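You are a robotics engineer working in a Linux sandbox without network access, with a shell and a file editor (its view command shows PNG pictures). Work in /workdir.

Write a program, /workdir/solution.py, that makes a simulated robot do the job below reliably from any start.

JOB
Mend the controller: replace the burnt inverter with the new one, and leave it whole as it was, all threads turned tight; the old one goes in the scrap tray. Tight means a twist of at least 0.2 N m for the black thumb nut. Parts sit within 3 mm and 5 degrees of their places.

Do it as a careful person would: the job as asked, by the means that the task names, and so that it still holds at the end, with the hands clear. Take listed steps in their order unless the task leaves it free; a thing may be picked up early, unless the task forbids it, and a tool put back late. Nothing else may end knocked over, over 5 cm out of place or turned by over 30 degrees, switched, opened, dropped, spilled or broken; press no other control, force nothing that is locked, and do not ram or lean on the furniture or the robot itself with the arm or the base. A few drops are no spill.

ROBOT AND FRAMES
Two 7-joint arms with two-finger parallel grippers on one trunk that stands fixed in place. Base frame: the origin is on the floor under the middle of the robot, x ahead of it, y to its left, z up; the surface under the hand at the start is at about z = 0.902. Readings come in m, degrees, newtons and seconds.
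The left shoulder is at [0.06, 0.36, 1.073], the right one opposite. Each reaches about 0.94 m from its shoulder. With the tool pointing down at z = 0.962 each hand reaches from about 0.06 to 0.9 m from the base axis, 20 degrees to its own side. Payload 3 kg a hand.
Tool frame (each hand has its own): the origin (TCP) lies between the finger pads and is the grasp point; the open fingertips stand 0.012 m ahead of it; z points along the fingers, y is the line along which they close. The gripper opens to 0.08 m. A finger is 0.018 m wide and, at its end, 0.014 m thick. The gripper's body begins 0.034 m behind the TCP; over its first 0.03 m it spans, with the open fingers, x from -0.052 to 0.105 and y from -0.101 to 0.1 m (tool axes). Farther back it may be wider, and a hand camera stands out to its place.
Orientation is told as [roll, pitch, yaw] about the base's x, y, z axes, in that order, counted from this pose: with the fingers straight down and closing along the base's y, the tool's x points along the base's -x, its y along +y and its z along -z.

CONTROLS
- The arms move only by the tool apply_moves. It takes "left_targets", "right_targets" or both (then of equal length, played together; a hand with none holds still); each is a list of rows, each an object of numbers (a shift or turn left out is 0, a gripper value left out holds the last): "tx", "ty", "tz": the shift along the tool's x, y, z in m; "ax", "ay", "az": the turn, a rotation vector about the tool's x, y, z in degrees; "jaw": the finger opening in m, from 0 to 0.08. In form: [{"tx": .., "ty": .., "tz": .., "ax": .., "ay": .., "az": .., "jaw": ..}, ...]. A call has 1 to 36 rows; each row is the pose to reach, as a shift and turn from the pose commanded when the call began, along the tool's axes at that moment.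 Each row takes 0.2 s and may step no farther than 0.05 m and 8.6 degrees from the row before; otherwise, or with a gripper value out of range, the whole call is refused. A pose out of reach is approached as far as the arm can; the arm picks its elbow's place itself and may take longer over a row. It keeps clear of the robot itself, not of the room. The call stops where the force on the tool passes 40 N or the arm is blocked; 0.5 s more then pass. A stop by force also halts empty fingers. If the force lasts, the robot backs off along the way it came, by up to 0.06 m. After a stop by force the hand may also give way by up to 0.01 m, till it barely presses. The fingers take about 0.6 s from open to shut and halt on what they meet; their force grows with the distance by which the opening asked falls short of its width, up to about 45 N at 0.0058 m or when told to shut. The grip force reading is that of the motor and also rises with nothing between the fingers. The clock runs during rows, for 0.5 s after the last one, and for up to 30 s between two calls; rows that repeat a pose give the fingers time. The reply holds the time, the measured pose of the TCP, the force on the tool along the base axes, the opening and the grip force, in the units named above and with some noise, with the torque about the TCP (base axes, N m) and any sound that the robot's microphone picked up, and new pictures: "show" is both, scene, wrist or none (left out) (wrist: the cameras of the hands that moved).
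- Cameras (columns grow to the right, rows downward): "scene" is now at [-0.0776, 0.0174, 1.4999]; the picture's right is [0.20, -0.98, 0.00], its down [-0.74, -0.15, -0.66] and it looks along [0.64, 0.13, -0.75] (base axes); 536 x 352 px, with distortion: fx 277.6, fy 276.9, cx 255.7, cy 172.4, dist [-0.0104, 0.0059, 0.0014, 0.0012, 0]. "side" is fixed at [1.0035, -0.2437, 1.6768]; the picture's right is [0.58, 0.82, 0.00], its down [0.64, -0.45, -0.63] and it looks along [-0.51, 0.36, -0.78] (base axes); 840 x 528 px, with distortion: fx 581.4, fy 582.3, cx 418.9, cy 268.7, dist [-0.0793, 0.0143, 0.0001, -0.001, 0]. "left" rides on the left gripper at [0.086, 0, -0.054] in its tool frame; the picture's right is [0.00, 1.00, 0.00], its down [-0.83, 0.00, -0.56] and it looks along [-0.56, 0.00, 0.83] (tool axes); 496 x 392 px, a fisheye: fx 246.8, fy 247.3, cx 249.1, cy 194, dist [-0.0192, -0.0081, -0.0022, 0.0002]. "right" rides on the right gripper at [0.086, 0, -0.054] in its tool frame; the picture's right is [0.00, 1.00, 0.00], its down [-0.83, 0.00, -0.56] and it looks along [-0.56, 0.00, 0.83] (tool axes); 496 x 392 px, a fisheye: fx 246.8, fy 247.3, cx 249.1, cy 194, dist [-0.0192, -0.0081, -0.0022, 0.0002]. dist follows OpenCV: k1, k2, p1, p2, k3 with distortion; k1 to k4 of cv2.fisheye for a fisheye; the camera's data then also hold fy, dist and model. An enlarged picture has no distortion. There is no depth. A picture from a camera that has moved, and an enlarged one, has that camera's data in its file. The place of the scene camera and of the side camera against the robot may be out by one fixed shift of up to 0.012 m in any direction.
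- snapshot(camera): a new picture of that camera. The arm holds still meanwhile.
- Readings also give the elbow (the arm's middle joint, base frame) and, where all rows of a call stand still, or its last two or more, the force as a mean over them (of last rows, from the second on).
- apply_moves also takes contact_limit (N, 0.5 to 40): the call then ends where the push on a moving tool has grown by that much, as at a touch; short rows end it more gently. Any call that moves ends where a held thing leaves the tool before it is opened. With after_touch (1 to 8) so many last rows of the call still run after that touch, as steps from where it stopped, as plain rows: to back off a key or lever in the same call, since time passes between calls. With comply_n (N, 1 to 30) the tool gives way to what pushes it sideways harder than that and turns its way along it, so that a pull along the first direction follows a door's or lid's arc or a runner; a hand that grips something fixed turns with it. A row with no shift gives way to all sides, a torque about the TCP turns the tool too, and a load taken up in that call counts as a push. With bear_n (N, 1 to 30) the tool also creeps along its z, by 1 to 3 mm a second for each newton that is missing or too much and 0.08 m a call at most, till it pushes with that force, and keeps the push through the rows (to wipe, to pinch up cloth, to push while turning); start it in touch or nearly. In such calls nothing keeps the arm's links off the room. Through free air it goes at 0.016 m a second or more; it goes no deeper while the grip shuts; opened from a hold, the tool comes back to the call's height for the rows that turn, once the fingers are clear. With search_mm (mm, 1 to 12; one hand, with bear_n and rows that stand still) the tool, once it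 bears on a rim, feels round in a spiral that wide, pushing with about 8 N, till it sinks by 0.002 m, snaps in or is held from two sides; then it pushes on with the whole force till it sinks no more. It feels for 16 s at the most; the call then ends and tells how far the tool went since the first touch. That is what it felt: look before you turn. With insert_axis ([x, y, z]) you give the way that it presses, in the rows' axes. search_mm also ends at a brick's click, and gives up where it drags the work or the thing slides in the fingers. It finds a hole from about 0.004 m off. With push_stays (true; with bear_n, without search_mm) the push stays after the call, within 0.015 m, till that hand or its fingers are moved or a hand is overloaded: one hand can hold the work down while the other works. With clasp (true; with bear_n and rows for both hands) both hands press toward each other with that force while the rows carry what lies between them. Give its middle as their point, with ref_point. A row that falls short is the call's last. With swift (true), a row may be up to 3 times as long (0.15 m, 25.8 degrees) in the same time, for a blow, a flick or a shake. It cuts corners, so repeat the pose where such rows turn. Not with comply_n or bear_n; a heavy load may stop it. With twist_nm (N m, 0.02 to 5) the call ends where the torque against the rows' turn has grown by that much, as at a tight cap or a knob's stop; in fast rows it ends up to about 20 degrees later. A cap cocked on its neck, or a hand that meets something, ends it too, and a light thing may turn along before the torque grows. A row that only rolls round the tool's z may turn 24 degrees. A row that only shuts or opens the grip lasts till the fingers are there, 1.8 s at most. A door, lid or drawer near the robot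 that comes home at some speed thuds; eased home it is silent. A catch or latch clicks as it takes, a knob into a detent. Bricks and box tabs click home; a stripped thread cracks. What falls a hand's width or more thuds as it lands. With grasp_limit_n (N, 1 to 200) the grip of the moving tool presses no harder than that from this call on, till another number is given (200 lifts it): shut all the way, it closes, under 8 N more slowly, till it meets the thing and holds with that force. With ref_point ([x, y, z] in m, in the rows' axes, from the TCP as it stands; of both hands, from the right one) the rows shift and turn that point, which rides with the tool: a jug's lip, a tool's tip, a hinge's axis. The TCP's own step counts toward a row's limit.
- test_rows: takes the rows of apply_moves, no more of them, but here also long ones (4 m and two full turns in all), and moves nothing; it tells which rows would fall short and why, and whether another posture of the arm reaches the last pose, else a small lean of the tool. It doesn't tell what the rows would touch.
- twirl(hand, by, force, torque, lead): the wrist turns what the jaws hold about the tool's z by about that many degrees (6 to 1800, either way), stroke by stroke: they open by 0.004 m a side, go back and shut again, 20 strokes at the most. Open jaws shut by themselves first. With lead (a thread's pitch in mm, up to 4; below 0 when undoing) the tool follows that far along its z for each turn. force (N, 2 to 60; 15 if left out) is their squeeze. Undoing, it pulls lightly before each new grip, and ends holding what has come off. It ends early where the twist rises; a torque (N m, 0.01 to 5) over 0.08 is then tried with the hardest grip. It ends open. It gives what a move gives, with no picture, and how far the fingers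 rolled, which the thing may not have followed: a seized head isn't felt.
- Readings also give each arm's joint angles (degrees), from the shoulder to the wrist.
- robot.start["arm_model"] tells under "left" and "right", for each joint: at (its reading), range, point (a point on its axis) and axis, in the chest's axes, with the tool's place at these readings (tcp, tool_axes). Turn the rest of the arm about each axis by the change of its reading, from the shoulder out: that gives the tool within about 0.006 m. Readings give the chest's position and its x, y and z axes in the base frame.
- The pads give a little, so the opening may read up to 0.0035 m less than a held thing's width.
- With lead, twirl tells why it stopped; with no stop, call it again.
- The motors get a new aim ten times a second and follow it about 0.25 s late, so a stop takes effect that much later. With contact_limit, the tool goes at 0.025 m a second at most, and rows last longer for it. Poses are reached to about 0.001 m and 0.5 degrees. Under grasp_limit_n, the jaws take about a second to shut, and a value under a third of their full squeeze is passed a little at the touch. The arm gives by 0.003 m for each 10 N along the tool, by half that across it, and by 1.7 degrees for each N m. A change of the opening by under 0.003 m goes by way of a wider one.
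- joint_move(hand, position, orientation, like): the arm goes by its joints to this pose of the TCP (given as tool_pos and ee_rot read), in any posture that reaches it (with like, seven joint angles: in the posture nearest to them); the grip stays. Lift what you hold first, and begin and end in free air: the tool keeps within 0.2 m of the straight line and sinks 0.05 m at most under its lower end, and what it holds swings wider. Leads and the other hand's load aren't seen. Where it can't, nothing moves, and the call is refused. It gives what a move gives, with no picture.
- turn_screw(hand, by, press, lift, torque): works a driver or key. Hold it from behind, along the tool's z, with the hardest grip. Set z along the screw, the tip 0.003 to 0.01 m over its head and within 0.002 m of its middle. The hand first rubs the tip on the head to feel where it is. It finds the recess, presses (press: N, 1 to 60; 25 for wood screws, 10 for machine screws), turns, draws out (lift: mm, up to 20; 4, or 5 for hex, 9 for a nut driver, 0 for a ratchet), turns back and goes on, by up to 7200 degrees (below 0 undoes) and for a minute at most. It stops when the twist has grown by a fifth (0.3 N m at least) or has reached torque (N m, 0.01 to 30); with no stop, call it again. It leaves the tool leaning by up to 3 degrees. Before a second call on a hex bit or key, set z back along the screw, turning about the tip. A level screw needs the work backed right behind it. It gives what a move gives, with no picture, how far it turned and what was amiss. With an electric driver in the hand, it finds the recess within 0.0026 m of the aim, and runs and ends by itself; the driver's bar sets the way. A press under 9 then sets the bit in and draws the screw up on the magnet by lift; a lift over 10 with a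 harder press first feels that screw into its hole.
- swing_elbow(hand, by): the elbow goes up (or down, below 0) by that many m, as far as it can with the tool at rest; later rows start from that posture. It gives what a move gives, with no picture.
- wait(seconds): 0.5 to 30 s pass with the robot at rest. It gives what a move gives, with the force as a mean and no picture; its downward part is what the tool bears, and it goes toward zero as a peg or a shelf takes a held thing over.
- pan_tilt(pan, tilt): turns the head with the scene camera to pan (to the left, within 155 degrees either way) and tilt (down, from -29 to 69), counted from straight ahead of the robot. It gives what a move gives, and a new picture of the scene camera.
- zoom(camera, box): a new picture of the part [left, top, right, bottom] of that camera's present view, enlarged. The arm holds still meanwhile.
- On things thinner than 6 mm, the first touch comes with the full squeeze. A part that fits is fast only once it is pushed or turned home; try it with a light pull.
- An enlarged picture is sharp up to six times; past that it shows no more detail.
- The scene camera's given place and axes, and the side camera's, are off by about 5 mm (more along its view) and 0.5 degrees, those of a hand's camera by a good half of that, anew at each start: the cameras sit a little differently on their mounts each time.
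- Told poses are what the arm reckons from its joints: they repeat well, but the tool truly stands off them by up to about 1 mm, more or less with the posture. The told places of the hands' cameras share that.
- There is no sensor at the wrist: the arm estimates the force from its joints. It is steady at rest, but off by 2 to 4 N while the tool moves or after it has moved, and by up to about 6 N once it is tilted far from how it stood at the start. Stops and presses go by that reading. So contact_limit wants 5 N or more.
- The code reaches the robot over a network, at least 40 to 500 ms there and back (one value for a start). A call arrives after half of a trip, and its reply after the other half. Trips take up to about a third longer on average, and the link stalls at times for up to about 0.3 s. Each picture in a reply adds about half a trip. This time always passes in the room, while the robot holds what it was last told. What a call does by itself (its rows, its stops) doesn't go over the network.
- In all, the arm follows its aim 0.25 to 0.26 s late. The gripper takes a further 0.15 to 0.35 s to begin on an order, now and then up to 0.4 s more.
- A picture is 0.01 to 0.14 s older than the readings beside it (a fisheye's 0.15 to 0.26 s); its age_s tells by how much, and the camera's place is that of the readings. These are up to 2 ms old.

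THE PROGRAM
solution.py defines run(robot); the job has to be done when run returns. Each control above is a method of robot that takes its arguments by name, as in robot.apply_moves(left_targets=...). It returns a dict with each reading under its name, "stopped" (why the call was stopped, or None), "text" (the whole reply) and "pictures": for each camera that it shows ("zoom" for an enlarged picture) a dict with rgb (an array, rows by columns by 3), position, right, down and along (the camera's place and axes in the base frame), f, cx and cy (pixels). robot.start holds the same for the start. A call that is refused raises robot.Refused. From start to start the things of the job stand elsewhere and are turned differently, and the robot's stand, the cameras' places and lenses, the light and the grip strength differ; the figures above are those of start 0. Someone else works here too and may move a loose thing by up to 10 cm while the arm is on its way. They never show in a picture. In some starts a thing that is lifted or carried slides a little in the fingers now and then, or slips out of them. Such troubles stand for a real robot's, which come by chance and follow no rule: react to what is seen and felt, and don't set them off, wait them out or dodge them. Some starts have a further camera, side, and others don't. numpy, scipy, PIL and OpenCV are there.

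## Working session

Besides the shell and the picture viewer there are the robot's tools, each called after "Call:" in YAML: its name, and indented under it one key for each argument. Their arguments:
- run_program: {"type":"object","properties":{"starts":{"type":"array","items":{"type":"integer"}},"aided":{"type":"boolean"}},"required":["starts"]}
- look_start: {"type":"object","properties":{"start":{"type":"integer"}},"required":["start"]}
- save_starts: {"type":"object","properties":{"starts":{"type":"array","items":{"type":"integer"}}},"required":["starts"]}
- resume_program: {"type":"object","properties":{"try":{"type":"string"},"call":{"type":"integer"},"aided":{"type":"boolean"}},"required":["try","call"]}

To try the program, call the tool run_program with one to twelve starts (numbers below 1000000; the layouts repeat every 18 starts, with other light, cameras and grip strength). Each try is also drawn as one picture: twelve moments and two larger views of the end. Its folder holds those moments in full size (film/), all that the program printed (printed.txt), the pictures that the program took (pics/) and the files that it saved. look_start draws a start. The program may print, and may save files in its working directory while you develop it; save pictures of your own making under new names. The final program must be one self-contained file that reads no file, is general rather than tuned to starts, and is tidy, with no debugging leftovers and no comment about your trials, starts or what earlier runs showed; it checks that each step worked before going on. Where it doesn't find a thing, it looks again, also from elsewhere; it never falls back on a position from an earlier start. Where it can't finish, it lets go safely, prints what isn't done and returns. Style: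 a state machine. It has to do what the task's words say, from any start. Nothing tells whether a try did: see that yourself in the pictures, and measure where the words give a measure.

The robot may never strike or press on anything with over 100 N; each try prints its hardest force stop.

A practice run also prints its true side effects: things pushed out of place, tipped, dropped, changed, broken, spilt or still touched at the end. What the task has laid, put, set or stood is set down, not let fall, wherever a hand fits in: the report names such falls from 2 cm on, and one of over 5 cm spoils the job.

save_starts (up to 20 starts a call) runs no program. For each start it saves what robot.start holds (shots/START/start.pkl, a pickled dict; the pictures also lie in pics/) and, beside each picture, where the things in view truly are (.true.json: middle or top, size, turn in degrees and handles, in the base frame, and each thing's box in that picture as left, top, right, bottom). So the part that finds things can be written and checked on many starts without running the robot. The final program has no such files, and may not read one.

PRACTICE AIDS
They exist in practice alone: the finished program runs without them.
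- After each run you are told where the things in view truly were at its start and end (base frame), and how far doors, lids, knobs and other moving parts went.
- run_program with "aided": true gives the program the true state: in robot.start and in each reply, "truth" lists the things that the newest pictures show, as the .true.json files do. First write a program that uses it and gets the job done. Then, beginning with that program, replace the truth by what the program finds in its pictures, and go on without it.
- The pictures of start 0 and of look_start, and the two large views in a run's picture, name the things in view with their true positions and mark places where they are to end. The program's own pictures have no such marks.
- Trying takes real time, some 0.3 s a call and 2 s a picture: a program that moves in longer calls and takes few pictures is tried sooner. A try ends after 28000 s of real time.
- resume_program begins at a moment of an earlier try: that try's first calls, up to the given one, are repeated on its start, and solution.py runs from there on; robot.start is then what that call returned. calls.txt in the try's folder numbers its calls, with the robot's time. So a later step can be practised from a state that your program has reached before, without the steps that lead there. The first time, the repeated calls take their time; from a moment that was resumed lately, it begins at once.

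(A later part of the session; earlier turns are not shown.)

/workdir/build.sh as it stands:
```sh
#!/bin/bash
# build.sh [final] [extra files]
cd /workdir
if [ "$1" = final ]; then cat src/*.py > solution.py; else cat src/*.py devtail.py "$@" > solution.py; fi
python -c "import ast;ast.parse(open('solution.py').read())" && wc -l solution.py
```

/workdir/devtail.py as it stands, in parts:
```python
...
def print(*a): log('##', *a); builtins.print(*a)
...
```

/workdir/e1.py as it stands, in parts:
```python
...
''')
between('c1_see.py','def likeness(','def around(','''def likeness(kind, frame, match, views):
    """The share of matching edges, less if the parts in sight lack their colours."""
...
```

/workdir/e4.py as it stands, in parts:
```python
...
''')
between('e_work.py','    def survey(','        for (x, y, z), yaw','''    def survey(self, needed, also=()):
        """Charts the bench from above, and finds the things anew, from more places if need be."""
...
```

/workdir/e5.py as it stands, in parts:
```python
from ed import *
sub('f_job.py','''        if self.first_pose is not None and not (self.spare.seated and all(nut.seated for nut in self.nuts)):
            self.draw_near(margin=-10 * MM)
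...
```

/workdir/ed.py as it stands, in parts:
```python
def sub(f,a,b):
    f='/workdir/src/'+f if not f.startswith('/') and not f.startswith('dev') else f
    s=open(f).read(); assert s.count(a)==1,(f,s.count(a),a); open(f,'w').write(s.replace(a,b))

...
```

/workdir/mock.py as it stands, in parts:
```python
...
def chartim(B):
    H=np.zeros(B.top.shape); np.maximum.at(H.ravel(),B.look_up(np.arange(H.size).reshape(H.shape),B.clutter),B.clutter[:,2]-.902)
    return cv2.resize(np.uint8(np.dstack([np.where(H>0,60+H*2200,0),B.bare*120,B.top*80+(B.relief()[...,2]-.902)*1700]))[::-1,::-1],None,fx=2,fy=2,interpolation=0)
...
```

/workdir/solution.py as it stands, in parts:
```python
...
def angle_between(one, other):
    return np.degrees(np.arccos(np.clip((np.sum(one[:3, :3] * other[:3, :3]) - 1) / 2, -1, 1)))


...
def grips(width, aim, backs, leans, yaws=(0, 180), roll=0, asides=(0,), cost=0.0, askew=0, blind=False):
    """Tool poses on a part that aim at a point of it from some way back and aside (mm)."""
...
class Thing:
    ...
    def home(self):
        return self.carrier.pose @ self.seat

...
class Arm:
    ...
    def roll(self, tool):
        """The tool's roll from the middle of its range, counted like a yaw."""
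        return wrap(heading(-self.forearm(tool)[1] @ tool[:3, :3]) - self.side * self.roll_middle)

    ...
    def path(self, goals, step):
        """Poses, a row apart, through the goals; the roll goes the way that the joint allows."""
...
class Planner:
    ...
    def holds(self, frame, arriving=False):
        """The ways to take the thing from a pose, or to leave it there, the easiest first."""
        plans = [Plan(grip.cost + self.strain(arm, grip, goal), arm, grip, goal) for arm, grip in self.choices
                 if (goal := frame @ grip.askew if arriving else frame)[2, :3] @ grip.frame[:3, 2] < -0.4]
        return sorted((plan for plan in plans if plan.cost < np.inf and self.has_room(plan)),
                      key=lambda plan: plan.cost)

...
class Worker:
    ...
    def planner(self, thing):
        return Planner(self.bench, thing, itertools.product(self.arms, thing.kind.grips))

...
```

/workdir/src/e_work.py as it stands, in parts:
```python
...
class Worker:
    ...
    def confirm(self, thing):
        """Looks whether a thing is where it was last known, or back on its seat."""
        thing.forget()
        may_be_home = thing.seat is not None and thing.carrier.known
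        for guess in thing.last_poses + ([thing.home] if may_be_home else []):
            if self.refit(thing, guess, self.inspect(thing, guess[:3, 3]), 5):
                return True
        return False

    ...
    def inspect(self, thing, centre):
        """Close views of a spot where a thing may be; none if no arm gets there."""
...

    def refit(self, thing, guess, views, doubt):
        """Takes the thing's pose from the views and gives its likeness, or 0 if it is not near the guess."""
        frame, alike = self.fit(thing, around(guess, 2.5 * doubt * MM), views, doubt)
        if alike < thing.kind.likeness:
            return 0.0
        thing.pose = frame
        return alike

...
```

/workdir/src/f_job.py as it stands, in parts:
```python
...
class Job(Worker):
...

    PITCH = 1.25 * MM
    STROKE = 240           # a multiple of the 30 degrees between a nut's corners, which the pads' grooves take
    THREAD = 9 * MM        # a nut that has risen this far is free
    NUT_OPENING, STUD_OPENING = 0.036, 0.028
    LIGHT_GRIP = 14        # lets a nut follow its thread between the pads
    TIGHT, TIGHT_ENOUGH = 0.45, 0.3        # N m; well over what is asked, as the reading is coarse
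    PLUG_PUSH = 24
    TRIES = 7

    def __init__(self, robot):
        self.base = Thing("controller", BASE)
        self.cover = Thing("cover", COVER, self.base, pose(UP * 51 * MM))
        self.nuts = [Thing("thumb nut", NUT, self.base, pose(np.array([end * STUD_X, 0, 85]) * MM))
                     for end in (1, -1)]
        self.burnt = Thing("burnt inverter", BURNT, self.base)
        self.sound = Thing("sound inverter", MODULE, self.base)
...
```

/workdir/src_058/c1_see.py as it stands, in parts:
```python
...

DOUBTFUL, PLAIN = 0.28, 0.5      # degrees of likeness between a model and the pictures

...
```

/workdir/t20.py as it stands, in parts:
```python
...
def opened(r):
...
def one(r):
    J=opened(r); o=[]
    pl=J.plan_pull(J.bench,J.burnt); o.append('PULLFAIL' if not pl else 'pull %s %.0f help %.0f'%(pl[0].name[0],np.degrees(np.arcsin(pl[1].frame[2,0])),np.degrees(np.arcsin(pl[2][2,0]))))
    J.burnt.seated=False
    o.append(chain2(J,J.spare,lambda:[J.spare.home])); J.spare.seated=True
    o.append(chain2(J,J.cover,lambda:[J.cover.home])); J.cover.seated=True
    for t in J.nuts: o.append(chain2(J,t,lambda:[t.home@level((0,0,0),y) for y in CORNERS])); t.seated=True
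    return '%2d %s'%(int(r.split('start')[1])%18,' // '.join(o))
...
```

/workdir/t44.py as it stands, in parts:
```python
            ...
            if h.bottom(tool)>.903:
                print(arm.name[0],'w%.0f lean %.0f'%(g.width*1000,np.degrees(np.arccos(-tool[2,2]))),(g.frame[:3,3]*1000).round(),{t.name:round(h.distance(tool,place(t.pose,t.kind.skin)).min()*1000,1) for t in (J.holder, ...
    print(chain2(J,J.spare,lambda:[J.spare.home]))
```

```bash
cd /workdir && cat src/d_arm.py && cat t20.py && cat devtail.py && cat res377.py
```

```text
# ---------------------------------------------------------------- the arms

FULL_GRIP = 200
STILL = np.zeros(6)


def row(step, **jaw):
    return dict(zip(("tx", "ty", "tz", "ax", "ay", "az"), map(float, step)), **jaw)


def rolls(start, end):
    """Angles, a row apart, for a roll about the tool's axis."""
    return np.linspace(start, end, int(np.ceil(abs(end - start) / 24)) + 1)[1:]


class Link:
    """The robot, with its latest readings."""

    def __init__(self, robot):
        self.robot, self.readings = robot, dict(robot.start)

    def call(self, control, **arguments):
        try:
            reply = getattr(self.robot, control)(**arguments)
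        except self.robot.Refused as refusal:
            raise Trouble(f"{control} was refused: {refusal}") from refusal
        self.readings.update(reply)
        return reply


class Arm:
    UPPER, FORE = 0.327, 0.393      # from the elbow to the shoulder and to the wrist
    CRANK = np.radians(12)          # the forearm's axis passes outside the elbow
    STRETCH = 0.705        # shoulder to wrist, with the elbow still a little bent
    WRIST_BACK = 0.207     # the wrist lies this far behind the TCP ...
    WRIST_ASIDE = 0.088    # ... and this far off the tool's axis
    GAP = 0.19             # the least distance between the two arms' skeletons
    ROLL = 150             # usable roll to each side of the last joint's middle
    GIVE = np.array([0.15, 0.15, 0.3]) * MM      # for each newton, along the tool's axes

    def __init__(self, link, name, bench):
        self.link, self.name, self.bench = link, name, bench
        self.side = 1 if name == "left" else -1
        model, picture = link.readings["arm_model"][name], link.readings["pictures"][name]
        self.shoulder = np.add(link.readings["chest position"], model["point"][0])
        self.roll_middle = np.mean(model["range"][6])
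        self.parking = tool_pose((0.48, self.side * 0.36, Bench.HEIGHT + 0.32), -45 * self.side)
        self.lens = View(picture, inverse(self.pose) @ camera_frame(picture))
        self.mount, self.mount_match, self.mat = self.lens.frame, 0.0, None
        self.load = self.load_pose = self.load_width = None

    # readings

    def read(self, what):
        return np.array(self.link.readings[f"{self.name}_{what}"], float)

    @property
    def pose(self):
        turn = Rotation.from_euler("xyz", self.read("ee_rot"), degrees=True)
        return pose(self.read("tool_pos"), turn.as_rotvec(degrees=True)) @ FINGERS_DOWN

    @property
    def width(self):
        return float(self.read("width"))

    def solids(self, tool):
        """The hand and its load with the tool at a pose."""
        load = [(self.load.kind, tool @ self.load_pose)] if self.load else []
        return [(hand_shape(round(self.width / MM)), tool), *load]

    def force(self):
        """The mean force at rest."""
        self.link.call("wait", seconds=0.8)
        return self.read("wrist_force")

    def twist(self, roll, sink=0.0):
        """Rolls the tool a little and reads the torque about the vertical."""
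        self.play([row((0, 0, sink, 0, 0, roll))])
        return self.read("moment")[2]

    # reach

    def hub(self, tool):
        """From the shoulder to where the wrist joins the tool's axis."""
        return tool[:3, 3] - self.WRIST_BACK * tool[:3, 2] - self.shoulder

    def stretch(self, tool):
        hub = self.hub(tool)
        along = hub @ tool[:3, 2]
        return np.hypot(length(hub - along * tool[:3, 2]) - self.WRIST_ASIDE, along)

    def forearm(self, tool):
        """Where the forearm ends and where it points, with the elbow up."""
        hub, axis = self.hub(tool), tool[:3, 2]
        way = unit(hub * (1, 1, 0)) - 0.2 * UP
        for _ in range(2):
            wrist = hub - self.WRIST_ASIDE * unit(way - (way @ axis) * axis)
            span, line = length(wrist), unit(wrist)
            cosine = (span ** 2 + self.FORE ** 2 - self.UPPER ** 2) / (2 * span * self.FORE)
            bend = self.CRANK + np.arccos(min(1, cosine))
            way = np.cos(bend) * line - np.sin(bend) * unit(UP - line[2] * line)
        return self.shoulder + wrist, way

    def skeleton(self, tool):
        """Points along the middle of the forearm and the wrist."""
        (wrist, way), hub = self.forearm(tool), self.shoulder + self.hub(tool)
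        return np.vstack([np.linspace(wrist - self.FORE * way, wrist, 9), np.linspace(wrist, hub, 3),
                          np.linspace(hub - 0.04 * tool[:3, 2], hub + 0.06 * tool[:3, 2], 3)])

    def gap_to(self, other, tool):
        return distance.cdist(self.skeleton(tool), other.skeleton(other.pose)).min()

    def has_room(self, tool, opening, obstacles, beside=(), berth=BERTH):
        """Whether the hand and the forearm clear the bench, the obstacles, and the other hand's solids."""
        hand, (wrist, way) = hand_shape(round(opening / MM)), self.forearm(tool)
        inward, forearm = self.side * unit(np.cross(tool[:3, 2], way)), pose(wrist)
        forearm[:3, :3] = np.column_stack([way, np.cross(inward, way), inward])
        return (all(shape.bottom(frame) >= Bench.HEIGHT + over and shape.clears(frame, obstacles, gap)
                    for shape, frame, over, gap in ((hand, tool, MM, berth), (FOREARM, forearm, 4 * MM, 12 * MM)))
                and (not beside or hand.clears(tool, skins(beside), 12 * MM)))

    def roll(self, tool):
        """The tool's roll from the middle of its range, counted like a yaw."""
        return wrap(heading(-self.forearm(tool)[1] @ tool[:3, :3]) - self.side * self.roll_middle)

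    def middle_yaw(self, at):
        return heading(at - self.shoulder) + self.side * self.roll_middle

    def viewpoint(self, centre, radius):
        """The easiest pose that has a ball straight ahead of the fingers."""
        tools = [tool_pose(centre, yaw, lean) @ pose((0, 0, -0.11 - radius))
                 for lean in both_ways(0, 15, 30, 45) for yaw in range(0, 360, 30)]
        return min(tools, key=self.strain)

    def raised(self, tool, hang=0.0, solids=()):
        """The pose straight above, where the hand and a load hanging so far under the TCP are free."""
        hang = max(hang, hand_shape(80).hang(tool))
        return shifted(tool, UP * max(0.0, self.bench.free_air(solids) + hang - tool[2, 3]))

    def strain(self, tool, hang=0.0, solids=()):
        """How awkward a pose is, together with the lift from it; infinite if it is out of reach."""
        lean = np.degrees(np.arccos(np.clip(-tool[2, 2], -1, 1)))
        if lean > 65 or not 0.33 < (stretch := self.stretch(self.raised(tool, hang, solids))) < self.STRETCH:
            return np.inf
        roll, straight = abs(self.roll(tool)), self.forearm(tool)[1] @ tool[:3, 2]
        if roll > self.ROLL or straight > 0.93:
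            return np.inf
        return lean / 40 + 15 * max(0.0, stretch - 0.65) + 0.6 * (roll / self.ROLL) ** 4 + 2 * max(0.0, straight - 0.7)

    # moves

    def play(self, rows, **options):
        """Plays rows and tells whether they ended at a touch."""
        stopped = self.link.call("apply_moves", **{f"{self.name}_targets": rows}, **options)["stopped"]
        if self.load and self.width < self.load_width - 6 * MM:
            name, self.load = self.load.name, None
            raise Trouble(f"the {name} slipped out of the fingers")
        if stopped and "contact_limit" not in options:
            raise Trouble(stopped)
        return bool(stopped)

    def jaws(self, width, force=FULL_GRIP):
        self.play([row(STILL, jaw=float(min(width, 0.08)))], grasp_limit_n=force)

    def path(self, goals, step):
        """Poses, a row apart, through the goals; the roll goes the way that the joint allows."""
        start = self.pose
        roll = self.side * (self.read("joint angles")[6] - self.roll_middle)
        for goal in goals:
            (tilt0, yaw0), (tilt1, yaw1) = (tilt_and_yaw(end @ FINGERS_DOWN) for end in (start, goal))
            sweep = self.roll(goal) - roll + heading(self.hub(goal)) - heading(self.hub(start))
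            sweep += wrap(yaw1 - yaw0 - sweep)
            if abs(wrap(sweep)) < 20 and apart(start, goal) < 0.03:
                sweep = wrap(sweep)
            else:
                roll = self.roll(goal)
            shift = goal[:3, 3] - start[:3, 3]
            count = int(max(length(shift) / step, np.hypot(sweep, length(tilt1 - tilt0)) / 6.5)) + 1
            for part in np.arange(1, count + 1) / count:
                yield (pose(start[:3, 3] + part * shift, tilt0 + part * (tilt1 - tilt0))
                       @ tool_pose((0, 0, 0), yaw0 + part * sweep))
            start = goal

    def move(self, *goals, step=0.03, touch=None):
        """Moves through the goals. With touch (N), tells whether the tool met something."""
        options = {"contact_limit": touch} if touch else {}
        todo = [*self.path(goals, step), goals[-1], goals[-1]]
        while todo:
            origin, rows = inverse(self.pose), []
            while todo and len(rows) < 36 and angle_between(self.pose, todo[0]) < 175:
                change = origin @ todo.pop(0)
                rows.append(row([*change[:3, 3], *turn_of(change)]))
            if self.play(rows, **options):
                return True
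        return False

    def settle(self, goal, within=0.4 * MM):
        for _ in range(3):
            if length((self.pose - goal)[:3, 3]) > within or angle_between(self.pose, goal) > 0.5:
                self.move(goal)

    def hang(self, tool):
        return tool[2, 3] - self.load.kind.bottom(tool @ self.load_pose) if self.load else 0.0

    def rise(self):
        goal = self.raised(self.pose, self.hang(self.pose))
        if goal[2, 3] - self.pose[2, 3] > 3 * MM:
            self.move(goal, step=0.012)

    def travel(self, tool):
        """Goes through the free air to the pose above this one."""
        self.rise()
        self.lift_elbow()
        goal = self.raised(tool, self.hang(tool))
        way = [self.raised(between, self.hang(between)) for between in self.path([goal], 0.028)]
        self.move(*way)
        if length((self.pose - goal)[:3, 3]) > 6 * MM or angle_between(self.pose, goal) > 4:
            raise Trouble(f"the {self.name} arm falls short of its goal")

    def lower(self, *goals):
        if self.move(*goals, step=5 * MM, touch=7):
            raise Trouble(f"the {self.name} hand met something on its way down")

    def push_down(self, goal, within, newtons):
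        """Pushes the load down to nearly a goal, rubbing it in a small circle where it catches."""
        for radius in (0.7 * MM, 1.3 * MM, None):
            self.move(shifted(goal, -UP * (2 * MM + newtons * self.GIVE[2])), step=1.5 * MM, touch=newtons)
            height = self.pose[2, 3] - goal[2, 3]
            if height < within or not radius:
                return height < within
            circle = around(shifted(goal, UP * (height - 1.5 * MM)), radius)
            self.move(*circle, *circle[1::-1], step=0.5 * MM)

    def press(self, newtons, unloaded):
        """Bears straight down on what the fingers hold; gives the shift that this took."""
        total = np.zeros(3)
        for _ in range(3):
            missing = newtons * UP - (self.force() - unloaded)
            if length(missing) < 3.5 or length(total) > 10 * MM:
                break
            shift = -self.GIVE * (missing @ self.pose[:3, :3])
            self.play([row([*shift * part, 0, 0, 0]) for part in (0.33, 0.67, 1)])
            total += self.pose[:3, :3] @ shift
        return total

    def ease_off(self, shift):
        self.play([row([*-shift @ self.pose[:3, :3] * part, 0, 0, 0]) for part in (0.5, 1)])

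    def seize(self, thing, grip):
        self.jaws(0)
        if abs(self.width + MM - grip.width) > 3 * MM:
            raise Trouble(f"the fingers did not close on the {thing.name}")
        self.load, self.load_pose, self.load_width = thing, inverse(grip.frame), self.width
        thing.unseat()
        thing.forget()

    def let_go(self, jostle=False):
        """Opens in two stages, so that the load settles between the fingers, and draws them out.

        Jostled between the fingers, a load drops off a ledge that it has caught on.
        """
        if self.load:
            self.load.pose, self.load = self.pose @ self.load_pose, None
        width = self.width
        self.jaws(width + (4 if jostle else 3.3) * MM)
        if jostle:
            self.play([row((0, 5 * MM * np.sin(phase), 0, 0, 0, 0)) for phase in np.linspace(0, 2 * np.pi, 25)])
        self.jaws(width + PLAY)
        back = self.pose @ pose((0, 0, -20 * MM))
        self.move(back, self.raised(back), step=0.012)

    def lift_elbow(self):
        """Long rolls make the elbow sink to the side; the plans count on it being up."""
        sideways = unit(np.cross(self.forearm(self.pose)[0] - self.shoulder, UP))
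        if abs((self.read("elbow") - self.shoulder) @ sideways) > 0.06:
            with contextlib.suppress(Trouble):
                self.link.call("swing_elbow", hand=self.name, by=0.2)

    def park(self):
        """Goes out of the other arm's way."""
        if apart(self.pose, self.parking) > 0.01:
            self.rise()
            self.move(self.parking, step=0.045)

    # the hand's camera

    def snapshot(self):
        picture = self.link.call("snapshot", camera=self.name)["pictures"][self.name]
        return View(picture, self.pose @ self.mount, self.solids(self.pose), self.mat)

    def enlarged(self, centre, radius):
        """An enlarged picture of a ball given in tool axes, or None if it is out of the picture."""
        pixel, size = self.lens.project(centre), self.lens.size
        if not self.lens.shows(centre):
            return None
        half = np.clip(self.lens.focal[0] * radius / length(centre - self.lens.eye), 35, 150)
        pixel = np.clip(pixel, half, size - half)
        box = [int(side) for side in (*pixel - half, *pixel + half)]
        return self.link.call("zoom", camera=self.name, box=box)["pictures"]["zoom"]

    def zoom(self, centre, radius, blockers):
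        """A list with an enlarged view of a ball, empty if that is out of the picture."""
        picture = self.enlarged(place(inverse(self.pose), centre), radius)
        blockers = self.solids(self.pose) + blockers
        return [View(picture, self.pose @ self.mount, blockers, self.mat)] if picture else []

    def calibrate(self):
        """Finds how the camera sits on the hand from where it sees the open fingertips."""
        if self.mount_match > 0.65:
            return
        tips = [np.array([0, side * (self.width / 2 + 7 * MM), 0]) for side in (1, -1)]
        views = [View(self.enlarged(tip, 20 * MM), self.lens.frame) for tip in tips]
        error, match = fit_edges(finger_shape(self.width), np.eye(4), views, (2.8, 2.8, 2.8, 0.12, 0.12, 0.12))
        if match > self.mount_match:
            self.mount, self.mount_match = inverse(error) @ self.lens.frame, match

    def measure_load(self, least_likeness):
        """Finds how the load sits in the fingers now; tells whether it was seen that well."""
        kind = self.load.kind
        picture = self.enlarged(np.array([max(0.0, kind.radius - 0.05), 0, 9 * MM]), kind.radius + 8 * MM)
        views = [View(picture, self.mount, self.solids(np.eye(4))[:1], self.mat)]
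        swing, sight = np.degrees(MM / kind.radius), unit((self.load_pose - self.mount)[:3, 3])
        end_on = abs(sight @ self.load_pose[:3, 2]) > 0.96       # seen so, a small swing cannot be measured
        spread = (2, 0.4, 2, 0.5, 0.3 if end_on else 1.5 * swing, 8 if kind is NUT else 0.5)
        small = [(0, 0, 0), (0, 5, 0), (4, 2, 0), (-4, 2, 0)] + ([] if end_on else [(0, 2, 5), (0, 2, -5)])
        large = itertools.product(both_ways(0, 5, 10), (0, 5, 10, 15), both_ways(0, 7))
        frame, alike = self.load_pose, 0.0
        for slides in (small, large):
            guesses = [pose((x * MM, 0, z * MM), (0, turn * swing, 0)) @ self.load_pose for x, z, turn in slides]
            if alike < PLAIN and (fit := best_fit(kind, guesses, views, spread))[1] > 1.15 * alike:
                frame, alike = fit
        if alike >= least_likeness:
            self.load_pose = frame
        return alike >= least_likeness


from t19 import *
cv2.setNumThreads(1)
def opened(r):
    J=restore(r,2); p,d=J.plan_take(J.cover,J.arms,(),J.work_spots())
    sh=J.work_spots()+list(place(p.goal, [(x, 0, 0) for x in both_ways(0, 0.055)]))
    for n in J.nuts:
        a=J.handiest(n.at); q=Planner(J.bench,n,[]).aside([Plan(0,a,NUT.grips[0],n.pose)],NUT.rests[:1],n.at+.15*(a.shoulder-n.at),sh); n.seated=False; n.pose=q.goal
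    p2,d=J.plan_take(J.cover,J.arms,(),J.work_spots()); J.cover.seated=False; J.cover.pose=p2.goal
    K=restore(r,5); s=min(SOCKETS,key=lambda s:apart(J.base.pose@s,K.base.pose@K.burnt.seat))
    J.burnt.seat=J.spare.seat=s; J.sound.seat=SOCKETS[s is SOCKETS[0]]; J.burnt.seated=J.sound.seated=True
    return J
def one(r):
    J=opened(r); o=[]
    pl=J.plan_pull(J.bench,J.burnt); o.append('PULLFAIL' if not pl else 'pull %s %.0f help %.0f'%(pl[0].name[0],np.degrees(np.arcsin(pl[1].frame[2,0])),np.degrees(np.arcsin(pl[2][2,0]))))
    J.burnt.seated=False
    o.append(chain2(J,J.spare,lambda:[J.spare.home])); J.spare.seated=True
    o.append(chain2(J,J.cover,lambda:[J.cover.home])); J.cover.seated=True
    for t in J.nuts: o.append(chain2(J,t,lambda:[t.home@level((0,0,0),y) for y in CORNERS])); t.seated=True
    return '%2d %s'%(int(r.split('start')[1])%18,' // '.join(o))
if __name__=='__main__':
  with Pool(2) as p:
    for l in p.imap(one,[RUNS[k] for k in sorted(RUNS)]): print(l.replace(' t0','').replace('  0s',''),flush=True)


# ======== dev only
import builtins, pickle, time, traceback
_f = open('log.txt', 'w'); _J = {}; _FITS = []
np.set_printoptions(precision=2, suppress=True, linewidth=200)
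def log(*a): builtins.print('%6.1f' % _J['link'].readings['time_s'] if 'link' in _J else '', *a, file=_f, flush=True)
def print(*a): log('##', *a); builtins.print(*a)
def _ps(F):
    if F is None: return 'None'
    t, y = tilt_and_yaw(F); return '(%.1f %.1f %.1f y%.1f t%.1f)' % (*F[:3, 3] * 1000, y, length(t))
def _ts(F): return _ps(F @ FINGERS_DOWN)
_KN = {id(v): k for k, v in list(globals().items()) if isinstance(v, Kind)}
_TN = dict(NUT='black thumb nut', COVER='blue controller cover', MODULE='inverter', BURNT='burnt inverter', TRAY='scrap tray', HOLDER='spares holder', BASE='motor controller base')
def _truth(kind, F):
    ts = [t for t in _J['link'].readings.get('truth') or [] if t['name'] == _TN.get(_KN[id(kind)])]
    if not ts or F is None: return ''
    c = F[:3, 3] + (UP * .048 if kind is BASE else 0); t = min(ts, key=lambda t: length(c - t['centre']))
    return 'err %s yaw %s tilt %s' % ((c - t['centre']) * 1000, t['yaw'], t['tilt'])
def _wrap(cls, name, after):
    f = getattr(cls, name) if cls else globals()[name]
    def g(*a, **k):
        r = f(*a, **k); after(r, *a, **k); return r
    if cls: setattr(cls, name, g)
    else: globals()[name] = g
_wrap(Link, '__init__', lambda r, s, robot: _J.update(link=s))
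def _call(r, s, c, **k):
    for l in r['text'].splitlines():
        if l.startswith('heard') or 'short' in l: log('   >>', l[:160])
    if c == 'swing_elbow': log('  elbow', k['hand'], r[k['hand'] + '_elbow'], r[k['hand'] + '_joint angles'])
    if r.get('stopped'): log('   stop:', r['stopped'][:90])
_wrap(Link, 'call', _call)
def _vi(r, s, picture, *a, **k): s.pic = {k: v for k, v in picture.items() if k != 'rgb'}
_wrap(View, '__init__', _vi)
def _bf(r, kind, guesses, views, spread):
    vs = []
    for v in views:
        if not hasattr(v, 'jpg'): v.jpg = cv2.imencode('.jpg', np.uint8(v.rgb), [cv2.IMWRITE_JPEG_QUALITY, 97, cv2.IMWRITE_JPEG_SAMPLING_FACTOR, cv2.IMWRITE_JPEG_SAMPLING_FACTOR_444])[1]
        vs.append((v.pic, v.jpg, v.frame, [(_KN.get(id(s)) or round(2 * abs(s.prisms[7].corners[:, 1]).min() * 1000), f) for s, f in v.blockers], v.mat))
    log('   fit#%d' % len(_FITS), _KN[id(kind)], 'n%d v%d' % (len(guesses), len(views)), _ps(r[0]), 'like %.2f' % r[1], _truth(kind, r[0]) if r[0][2, 3] > .5 else '')
    _FITS.append(dict(kind=_KN[id(kind)], guesses=guesses, views=vs, spread=spread, result=r, truth=_J['link'].readings.get('truth')))
_wrap(None, 'best_fit', _bf)
def _st(a): return '%s %s q%s w%.1f F%s' % (a.name[0], _ts(a.pose), a.read('joint angles').round().astype(int), a.width * 1000, a.read('wrist_force'))
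for _n in ('travel', 'lower', 'seize', 'let_go', 'press'): _wrap(Arm, _n, lambda r, a, *x, _n=_n, **k: log(' ', _n, _st(a)))
_wrap(Arm, 'settle', lambda r, a, g, *x: log('  settle', (a.pose - g)[:3, 3] * 1000, '%.1f' % angle_between(a.pose, g)))
_wrap(Arm, 'move', lambda r, a, *g, **k: k.get('touch') and k['touch'] != 7 and log('  touch', r, _st(a), 'dz %.1f' % ((a.pose - g[-1])[2, 3] * 1000)))
_wrap(Arm, 'calibrate', lambda r, a: log('  calib', a.name, '%.2f' % a.mount_match, (a.mount - a.lens.frame)[:3, 3] * 1000))
_wrap(Arm, 'measure_load', lambda r, a, *x: log('  load', r, a.load_pose[:3, 3] * 1000, _ps(a.pose @ a.load_pose), _truth(a.load.kind, a.pose @ a.load_pose)))
_wrap(Job, 'comes_free', lambda r, j, a, *x: log('  free', r))
_wrap(Arm, 'lift_elbow', lambda r, a: a.link.readings['text'].startswith('x') and log(''))
def _pl(r, a, rows, **k):
    if len(rows) == 1 and abs(rows[0]['az']) > 1:
        ts = [t for t in a.link.readings.get('truth') or [] if t['name'] == 'black thumb nut']; b = [t['yaw'] for t in a.link.readings.get('truth') or [] if 'cover' in t['name']]
        _J.setdefault('T', []).append('%.1f/%d/%.2f/%s/%s' % (a.width * 1000, a.read('wrist_force')[2], a.read('moment')[2], ts and int(min(ts, key=lambda t: length(a.pose[:3, 3] - t['centre']))['yaw']), b and int(b[0])))
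_wrap(Arm, 'play', _pl)
_wrap(Job, 'tighten', lambda r, j, a, *x: log('  tighten', r, len(_J['T']), 'T%.2f' % np.mean([float(t.split('/')[2]) for t in _J['T'][:8]]), *_J.pop('T')[-9 if r else -2:]))
_wrap(Job, 'stroke', lambda r, j, a, *x: log('  stroke', _st(a)))
_wrap(None, 'likeness', lambda r, k, f, m, v: m == 1 and log('  scorch %.2f' % r))
_wrap(None, 'reads_same_way', lambda r, *a: log('  label same', r))
def run(robot):
    t = time.process_time(); job = Job(robot)
    for k, (f, nx) in list(job.machine.items()):
        def g(k=k, f=f): pickle.dump((job.bench.bare, job.bench.top, job.bench.clutter, [(t.seated, t.loose_pose, t.seat) for t in job.bench.things]), open('bench%d.pkl' % list(State).index(k), 'ab')); log('STATE', k.value, 'cpu %.0f' % (time.process_time() - t)); f()
        job.machine[k] = (g, nx)
    try:
        if 'prepare' in globals(): prepare(job)
        job.run()
    except Exception: print(traceback.format_exc()[-900:])
    log('END cpu %.0f' % (time.process_time() - t))
    pickle.dump(_FITS, open('fits.pkl', 'wb'))
import base64,zlib
_li=Link.__init__
def _li2(s,robot):
    _li(s,robot); s.readings['pictures']={n:robot.snapshot(camera=n)['pictures'][n] for n in ('left','right')}; s.readings.setdefault('arm_model',{'left': {'at': [3.96, -6.36, 4.3, 105.89, 0.46, 80.45, 8.22], 'range': [[-164.0, 164.0], [-99.0, 99.0], [-164.0, 164.0], [6.0, 174.0], [-164.0, 164.0], [-33.0, 179.0], [-209.0, 119.0]], 'point': [[0.06, 0.36, 0.0], [0.06, 0.36, 0.0], [0.0251, 0.3624, 0.3141], [0.1062, 0.3506, 0.3232], [0.4945, 0.2943, 0.3408], [0.4945, 0.2943, 0.3408], [0.5816, 0.2818, 0.2338]], 'axis': [[0.0, 0.0, -1.0], [0.0691, 0.9976, 0.0], [0.1105, -0.0077, -0.9938], [0.1432, 0.9897, 0.0083], [-0.9762, 0.1399, 0.1658], [0.1419, 0.9899, 0.0003], [-0.0001, -0.0003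, 1.0]], 'slides': [False, False, False, False, False, False, False], 'tcp': [0.5817, 0.2818, 0.1338], 'tool_axes': [[-1.0, -0.0012, -0.0001], [-0.0012, 1.0, 0.0003], [0.0001, 0.0003, -1.0]]}, 'right': {'at': [4.66, 5.35, 3.0, 84.31, -0.27, 90.42, 7.67], 'range': [[-164.0, 164.0], [-99.0, 99.0], [-164.0, 164.0], [6.0, 174.0], [-164.0, 164.0], [-33.0, 179.0], [-209.0, 119.0]], 'point': [[0.06, -0.36, 0.0], [0.06, -0.36, 0.0], [0.0894, -0.3576, 0.3146], [0.1708, -0.3466, 0.3069], [0.5509, -0.296, 0.3917], [0.5509, -0.296, 0.3917], [0.638, -0.2843, 0.2846]], 'axis': [[0.0, 0.0, 1.0], [-0.0813, 0.9967, 0.0], [0.093, 0.0076, 0.9956], [-0.1331, 0.9911, 0.0049], [0.9911, 0.1331, 0.006], [-0.1331, 0.9911, 0.0001], [-0.0013, -0.0001, -1.0]], 'slides': [False, False, False, False, False, False, False], 'tcp': [0.6379, -0.2843, 0.1846], 'tool_axes': [[-1.0, 0.0004, 0.0013], [0.0004, 1.0, -0.0001], [-0.0013, -0.0001, -1.0]]}})
Link.__init__=_li2
def prepare(job):
    job.spare.seat = job.burnt.seat = SOCKETS[0]; job.sound.seat = SOCKETS[1]; job.sound.seated = True
    for t in (job.cover, *job.nuts): t.seated = False
    job.base.pose = job.first_pose = level((.645,-.006,.902), -44); job.scrapped = True
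    job.holder.pose = level((.7,.19,.909), 90); job.tray.pose = level((.71,-.215,.919), 90)
    job.cover.pose = level((.59,-.191,.929), 90); job.nuts[1].pose = level((.57,.28,.909), 0); job.nuts[0].pose = level((.56,-.04,.909), 0)
    job.burnt.pose = level((.709,-.195,.927), -60)
    def first():
        job.clear_hands(); job.look_round()
        arm = job.handiest(job.base.at); job.other(arm).park()
        tools = [job.base.pose @ tool_pose(UP * 0.14, yaw, lean) for yaw in (90, -90) for lean in (0, 15, 30)]
        job.lettering = label_patch(job.locate(arm, job.base, min(tools, key=arm.strain))[0], job.sound.pose)
    job.machine[State.FIND] = (first, State.PLUG)
    job.TRIES = 4
_lw = Arm.lower
def _lw2(a, *g):
    try: _lw(a, *g)
    except Trouble:
        log('  MET', _st(a), 'M', a.read('moment'), 'elbow', a.read('elbow'), 'goal', _ts(g[-1]))
        for c in ('side', 'scene', a.name):
            with contextlib.suppress(Trouble): a.link.call('snapshot', camera=c)
        raise
Arm.lower = _lw2
```

```bash
cd /workdir && export OMP_NUM_THREADS=1 && python - <<'E'
from ed import sub
sub('c1_see.py','DOUBTFUL, PLAIN = 0.28, 0.5      #','DOUBTFUL, FAIR, PLAIN = 0.28, 0.38, 0.5      #')
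sub('e_work.py','''            if self.refit(thing, guess, self.inspect(thing, guess[:3, 3]), 5):
''','''            if self.refit(thing, guess, self.inspect(thing, guess[:3, 3]), 5, FAIR if thing.carrier else 0.0):
''')
sub('e_work.py','def refit(self, thing, guess, views, doubt):','def refit(self, thing, guess, views, doubt, least_likeness=0.0):')
sub('e_work.py','        if alike < thing.kind.likeness:\n','        if alike < max(least_likeness, thing.kind.likeness):\n')
sub('f_job.py','TRIES = 7','TRIES = 8')
E
./build.sh && time timeout 400 python t20.py
```

```text
1942 solution.py
 0 pull r -10 help -50 // l w38 20>20 // r w58 0>0 // l w25 0>0 // r w25 0>0
 1 pull r -10 help -40 // shift[  0. -10.] | r w16 44>45 | r w38 0>0  20s // l w58 0>0 // l w25 0>0 // r w25 0>0
 2 pull r -10 help -50 // r w16 47>45 | l w38 0>0  15s // r w58 0>0 // l w25 0>0 // r w25 0>0
 3 pull r -10 help -50 // l w38 10>10 // r w58 0>0 // l w25 0>0 // l w25 0>0
 4 pull r -10 help -50 // l w38 1>0 // r w58 0>0 // l w25 0>0 // r w25 0>0
 5 pull r -10 help -50 // l w38 0>0 // r w58 0>0 // l w25 0>0 // r w25 0>0
 6 pull r -10 help -50 // l w38 20>20 // l w58 0>0 // l w25 0>0 // r w25 0>0
 7 pull r -10 help -50 // l w38 30>30 // r w58 14>14 // l w25 0>0 // r w25 0>0
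 8 pull r -10 help -50 // l w38 0>0 // r w58 0>0 // r w25 0>0 // r w25 0>0
 9 pull r -10 help -50 // r w38 10>10 // r w58 0>0 // r w25 0>0 // r w25 0>0
10 pull r -10 help -50 // l w38 20>20 // l w58 0>0 // l w25 0>0 // r w25 0>0
11 pull r -10 help -40 // l w38 0>0 // r w58 0>0 // l w25 0>0 // r w25 0>0
12 pull r -10 help -50 // shift[ 0. 10.] | r w16 30>30 | l w38 0>0  23s // r w58 0>0 // l w25 0>0 // l w25 0>0
13 pull r -10 help -50 // l w38 0>0 // r w58 0>0 // l w25 0>0 // r w25 0>0
14 pull l -30 help -50 // l w38 3>0 // l w58 0>0 // l w25 0>0 // l w25 0>0
15 pull r -10 help -50 // l w38 20>20 | l w38 0>0  19s // r w58 0>0 // l w25 0>0 // l w25 0>0
16 pull r -10 help -50 // l w38 20>20 // l w58 0>0 // l w25 0>0 // l w25 0>0
17 pull r -10 help -50 // l w38 20>20 t90 | l w38 30>60 | l w38 0>0  76s // r w58 0>0 // l w25 0>0 // r w25 0>0
real	2m9.453s
user	2m28.642s
sys	0m0.726s
```

```bash
cd /workdir && cat t19.py && ls runs | tail -30 && cat runs/058_start377/printed.txt; ls runs | python -c "
import sys
for l in sys.stdin:
    l=l.strip()
    try:
        if int(l.split('start')[1].split('_')[0])%18==17: print(l)
    except Exception as e: pass
"
```

```text
from t12 import *
import sys
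def loadall(f):
    o=[]; h=open(f,'rb')
    while True:
        try: o.append(pickle.load(h))
        except EOFError: return o
def rest(run,k,i):
    J=restore(run,k); B=J.bench; B.bare,B.top,B.clutter,ts=loadall(f'runs/{run}/bench{k}.pkl')[i]
    for t,s in zip(B.things,ts): t.seated,t.loose_pose,t.seat=s
    return J
if __name__=='__main__':
  ims=[]
  for i in range(4):
    J=rest('033_start121',6,i); print(ps(J.spare.pose),why(J,J.spare)); ims.append(chartim(J.bench))
  cv2.imwrite('v/m.png',np.hstack(ims[:2])[...,::-1])
052_start326
053_start326
054_start326
055_start326
056_start326
057_start336
057_start337
057_start338
057_start339
057_start340
057_start341
057_start342
057_start343
057_start344
057_start345
057_start346
057_start347
058_start366
058_start367
058_start368
058_start369
058_start370
058_start371
058_start372
058_start373
058_start374
058_start375
058_start376
058_start377
059_start377
plug the new inverter in: the new inverter slipped out of the fingers
plug the new inverter in: the new inverter cannot be gripped as it must be
plug the new inverter in: the new inverter cannot be gripped as it must be
plug the new inverter in: the new inverter cannot be gripped as it must be
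plug the new inverter in: the new inverter cannot be gripped as it must be
plug the new inverter in: the new inverter cannot be gripped as it must be
plug the new inverter in: the new inverter cannot be gripped as it must be
Not done: plug the new inverter in; put the cover on; do the nuts up tight; leave the controller in its place
002_start17
020_start17
021_start35
022_start35
024_start53
029_start125
037_start233
043_start233
044_start233
045_start287
045_start305
057_start341
058_start377
059_start377
```

```bash
cd /workdir && grep -n "def chain2" -A32 t1*.py | head -60; for r in 057_start341 058_start377 045_start305; do echo $r; awk '/STATE plug/{p=1} /STATE put the cover/{p=0} p' runs/$r/log.txt | grep -E "STATE|seize|let_go|##" | cut -c1-110 | head -14; done
```

```text
t12.py:4:def chain2(J,t,goals):
t12.py-5-    out=[]; t0=time.time()
t12.py-6-    def sh(goal): out.append('shift%s'%((goal-J.base.pose)[:2,3]*1000).round()); J.base.pose=goal
t12.py-7-    J.shift_controller=sh
t12.py-8-    def rl(c,goals=(),shun=()):
t12.py-9-        p,_=J.plan_take(c,J.arms,goals,shun); out.append('cover%s'%((p.goal-c.pose)[:2,3]*1000).round()); c.pose=p.goal
t12.py-10-    J.relocate=rl
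t12.py-11-    for k in range(int(os.environ.get("LOOPS",14))):
t12.py-12-        p,d=J.plan_take(t,J.arms,goals(),())
t12.py-13-        if not p:
t12.py-14-            n=len(out); J.make_room(t)
t12.py-15-            if len(out)==n: out.append('-')
t12.py-16-            continue
t12.py-17-        L=lambda F:np.degrees(np.arccos(-(F@p.grip.frame)[2,2]))
t12.py-18-        out.append('%s w%.0f %.0f>%.0f t%.0f'%(p.arm.name[0],p.grip.width*1000,L(t.pose),L(p.goal),np.degrees(np.arccos(np.clip(p.goal[2,2],-1,1)))))
t12.py-19-        t.cramped=False
t12.py-20-        if d: break
t12.py-21-        t.pose=p.goal@inverse(p.grip.askew)
t12.py-22-    else: out.append('FAIL')
t12.py-23-    return ' | '.join(out)+'  %.0fs'%(time.time()-t0)
t12.py-24-def one(r):
t12.py-25-    J=restore(r,6); o=[]
t12.py-26-    for f in (np.eye(4),HALF_TURN):
t12.py-27-        J=restore(r,6); J.spare.pose=J.spare.pose@f; o.append(chain2(J,J.spare,lambda:[J.spare.home]))
t12.py-28-    return '%2d %s'%(int(r.split('start')[1])%18,'  //  '.join(o))
t12.py-29-RUNS={int(f.split('/')[1].split('start')[1])%18:f.split('/')[1] for f in sorted(glob.glob('runs/0[23][01349]*/bench8.pkl')) if f[5:8] not in ('023','030','031')}
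t12.py-30-if __name__=='__main__':
t12.py-31-  with Pool(2) as p:
t12.py-32-    for l in p.imap(one,[RUNS[k] for k in sorted(RUNS)]): print(l,flush=True)
057_start341
058_start377
045_start305awk: fatal: cannot open file `runs/057_start341/log.txt' for reading: No such file or directory
awk: fatal: cannot open file `runs/058_start377/log.txt' for reading: No such file or directory
awk: fatal: cannot open file `runs/045_start305/log.txt' for reading: No such file or directory
```

```bash
cd /workdir && export OMP_NUM_THREADS=1 && mkdir -p /tmp/x && cat src_058/*.py devtail.py > /tmp/x/solution.py && cat > t47.py <<'E'
import sys
if sys.argv[1]=='old': sys.path.insert(0,'/tmp/x')
from t20 import *
import solution; print(solution.__file__)
builtins.print(one(RUNS[17]))
E
(timeout 200 python t47.py old > /tmp/o1.txt 2>&1 &) ; cat > t48.py <<'E'
from t20 import *
J=opened(RUNS[17]); J.burnt.seated=False
P=J.planner(J.spare)
builtins.print(RUNS[17], J.spare.at, J.spare.home[:3,3], angle_between(J.spare.pose,J.spare.home))
for nm,f in (('start',J.spare.pose),('home',J.spare.home)):
    for p in P.holds(f)[:40]:
        T=f@p.grip.frame
        builtins.print(nm,p.arm.name,'w%.0f'%(p.grip.width*1000),'lean %.0f'%np.degrees(np.arccos(-T[2,2])),'cost %.1f'%p.cost,'roll %.0f'%p.arm.roll(T), J.spare.kind.grips.index(p.grip) if 0 else '')
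cv2.imwrite('v/m.png',chartim(J.bench)[...,::-1])
E
timeout 100 python t48.py; sleep 45; cat /tmp/o1.txt
```

```text
/tmp/x/solution.py
Traceback (most recent call last):
  File "/workdir/t47.py", line 5, in <module>
    builtins.print(one(RUNS[17]))
    ^^^^^^^^
NameError: name 'builtins' is not defined. Did you forget to import 'builtins'?
Traceback (most recent call last):
  File "/workdir/t48.py", line 4, in <module>
    builtins.print(RUNS[17], J.spare.at, J.spare.home[:3,3], angle_between(J.spare.pose,J.spare.home))
    ^^^^^^^^
NameError: name 'builtins' is not defined. Did you forget to import 'builtins'?
```

```bash
cd /workdir && export OMP_NUM_THREADS=1 && sed -i 's/builtins.print/print/' t47.py t48.py && (timeout 200 python t47.py old > /tmp/o1.txt 2>&1 &) ; cd /workdir; OMP_NUM_THREADS=1 timeout 100 python t48.py; sleep 20; cat /tmp/o1.txt
```

```text
029_start125 [0.63 0.2  0.91] [ 0.67 -0.01  0.95] 90.11379311564338
start left w38 lean 20 cost 2.9 roll -19 
start left w38 lean 30 cost 3.5 roll 142 
start left w42 lean 0 cost 13.6 roll -82 
start left w42 lean 0 cost 13.7 roll 98 
start left w42 lean 15 cost 13.7 roll 87 
start left w42 lean 15 cost 13.7 roll -93 
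start left w42 lean 0 cost 14.0 roll -82 
start left w42 lean 0 cost 14.1 roll 98 
start left w42 lean 15 cost 14.1 roll 87 
start left w42 lean 15 cost 14.1 roll -93 
home left w38 lean 0 cost 0.0 roll 28 
home right w38 lean 0 cost 0.0 roll 56 
home right w38 lean 0 cost 0.3 roll -124 
home right w38 lean 10 cost 0.4 roll 48 
home right w38 lean 10 cost 0.4 roll 64 
home right w38 lean 10 cost 0.6 roll -116 
home left w38 lean 0 cost 0.8 roll 28 
home right w38 lean 0 cost 0.8 roll 56 
home right w38 lean 20 cost 0.8 roll 39 
home left w38 lean 10 cost 1.0 roll 29 
home right w38 lean 0 cost 1.1 roll -124 
home left w38 lean 20 cost 1.2 roll 18 
home left w38 lean 10 cost 1.2 roll 25 
home right w38 lean 10 cost 1.2 roll 48 
home right w38 lean 10 cost 1.2 roll 64 
home right w38 lean 20 cost 1.3 roll -141 
home right w38 lean 10 cost 1.4 roll -116 
home right w38 lean 10 cost 1.6 roll -132 
home right w38 lean 20 cost 1.6 roll 39 
home left w38 lean 10 cost 1.8 roll 29 
home right w38 lean 30 cost 1.8 roll -149 
home right w38 lean 30 cost 1.8 roll -150 
home left w38 lean 20 cost 2.0 roll 18 
home right w38 lean 20 cost 2.1 roll -141 
home right w38 lean 30 cost 2.4 roll -150 
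home right w38 lean 30 cost 2.6 roll -149 
home left w16 lean 15 cost 5.4 roll -48 
home right w16 lean 15 cost 5.7 roll -29 
home left w16 lean 15 cost 5.8 roll -72 
home left w16 lean 15 cost 5.8 roll 132 
home left w16 lean 15 cost 5.9 roll 108 
```

```bash
sleep 40; cat /tmp/o1.txt
```

```text
/tmp/x/solution.py
17 pull r -10 help -50 // l w38 20>20 t90 | l w38 30>60 t0 | l w38 0>0 t0  64s // r w58 0>0 t0  0s // l w25 0>0 t0  0s // r w25 0>0 t0  0s
```

View /workdir/v/m.png

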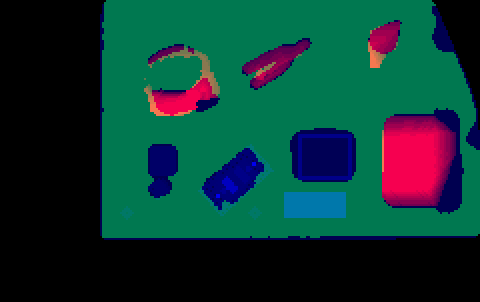

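```bash
cd /workdir && ./build.sh final && awk 'length>120' solution.py | wc -l && python -m pyflakes solution.py 2>&1 | head; python -c "import solution" && grep -n -i -E "debug|trial|start [0-9]|pickle|open\(|truth" solution.py; cp solution.py final_060.py && rm -rf src_060 && cp -r src src_060
```

```text
1872 solution.py
0
python3.13: No module named pyflakes
```

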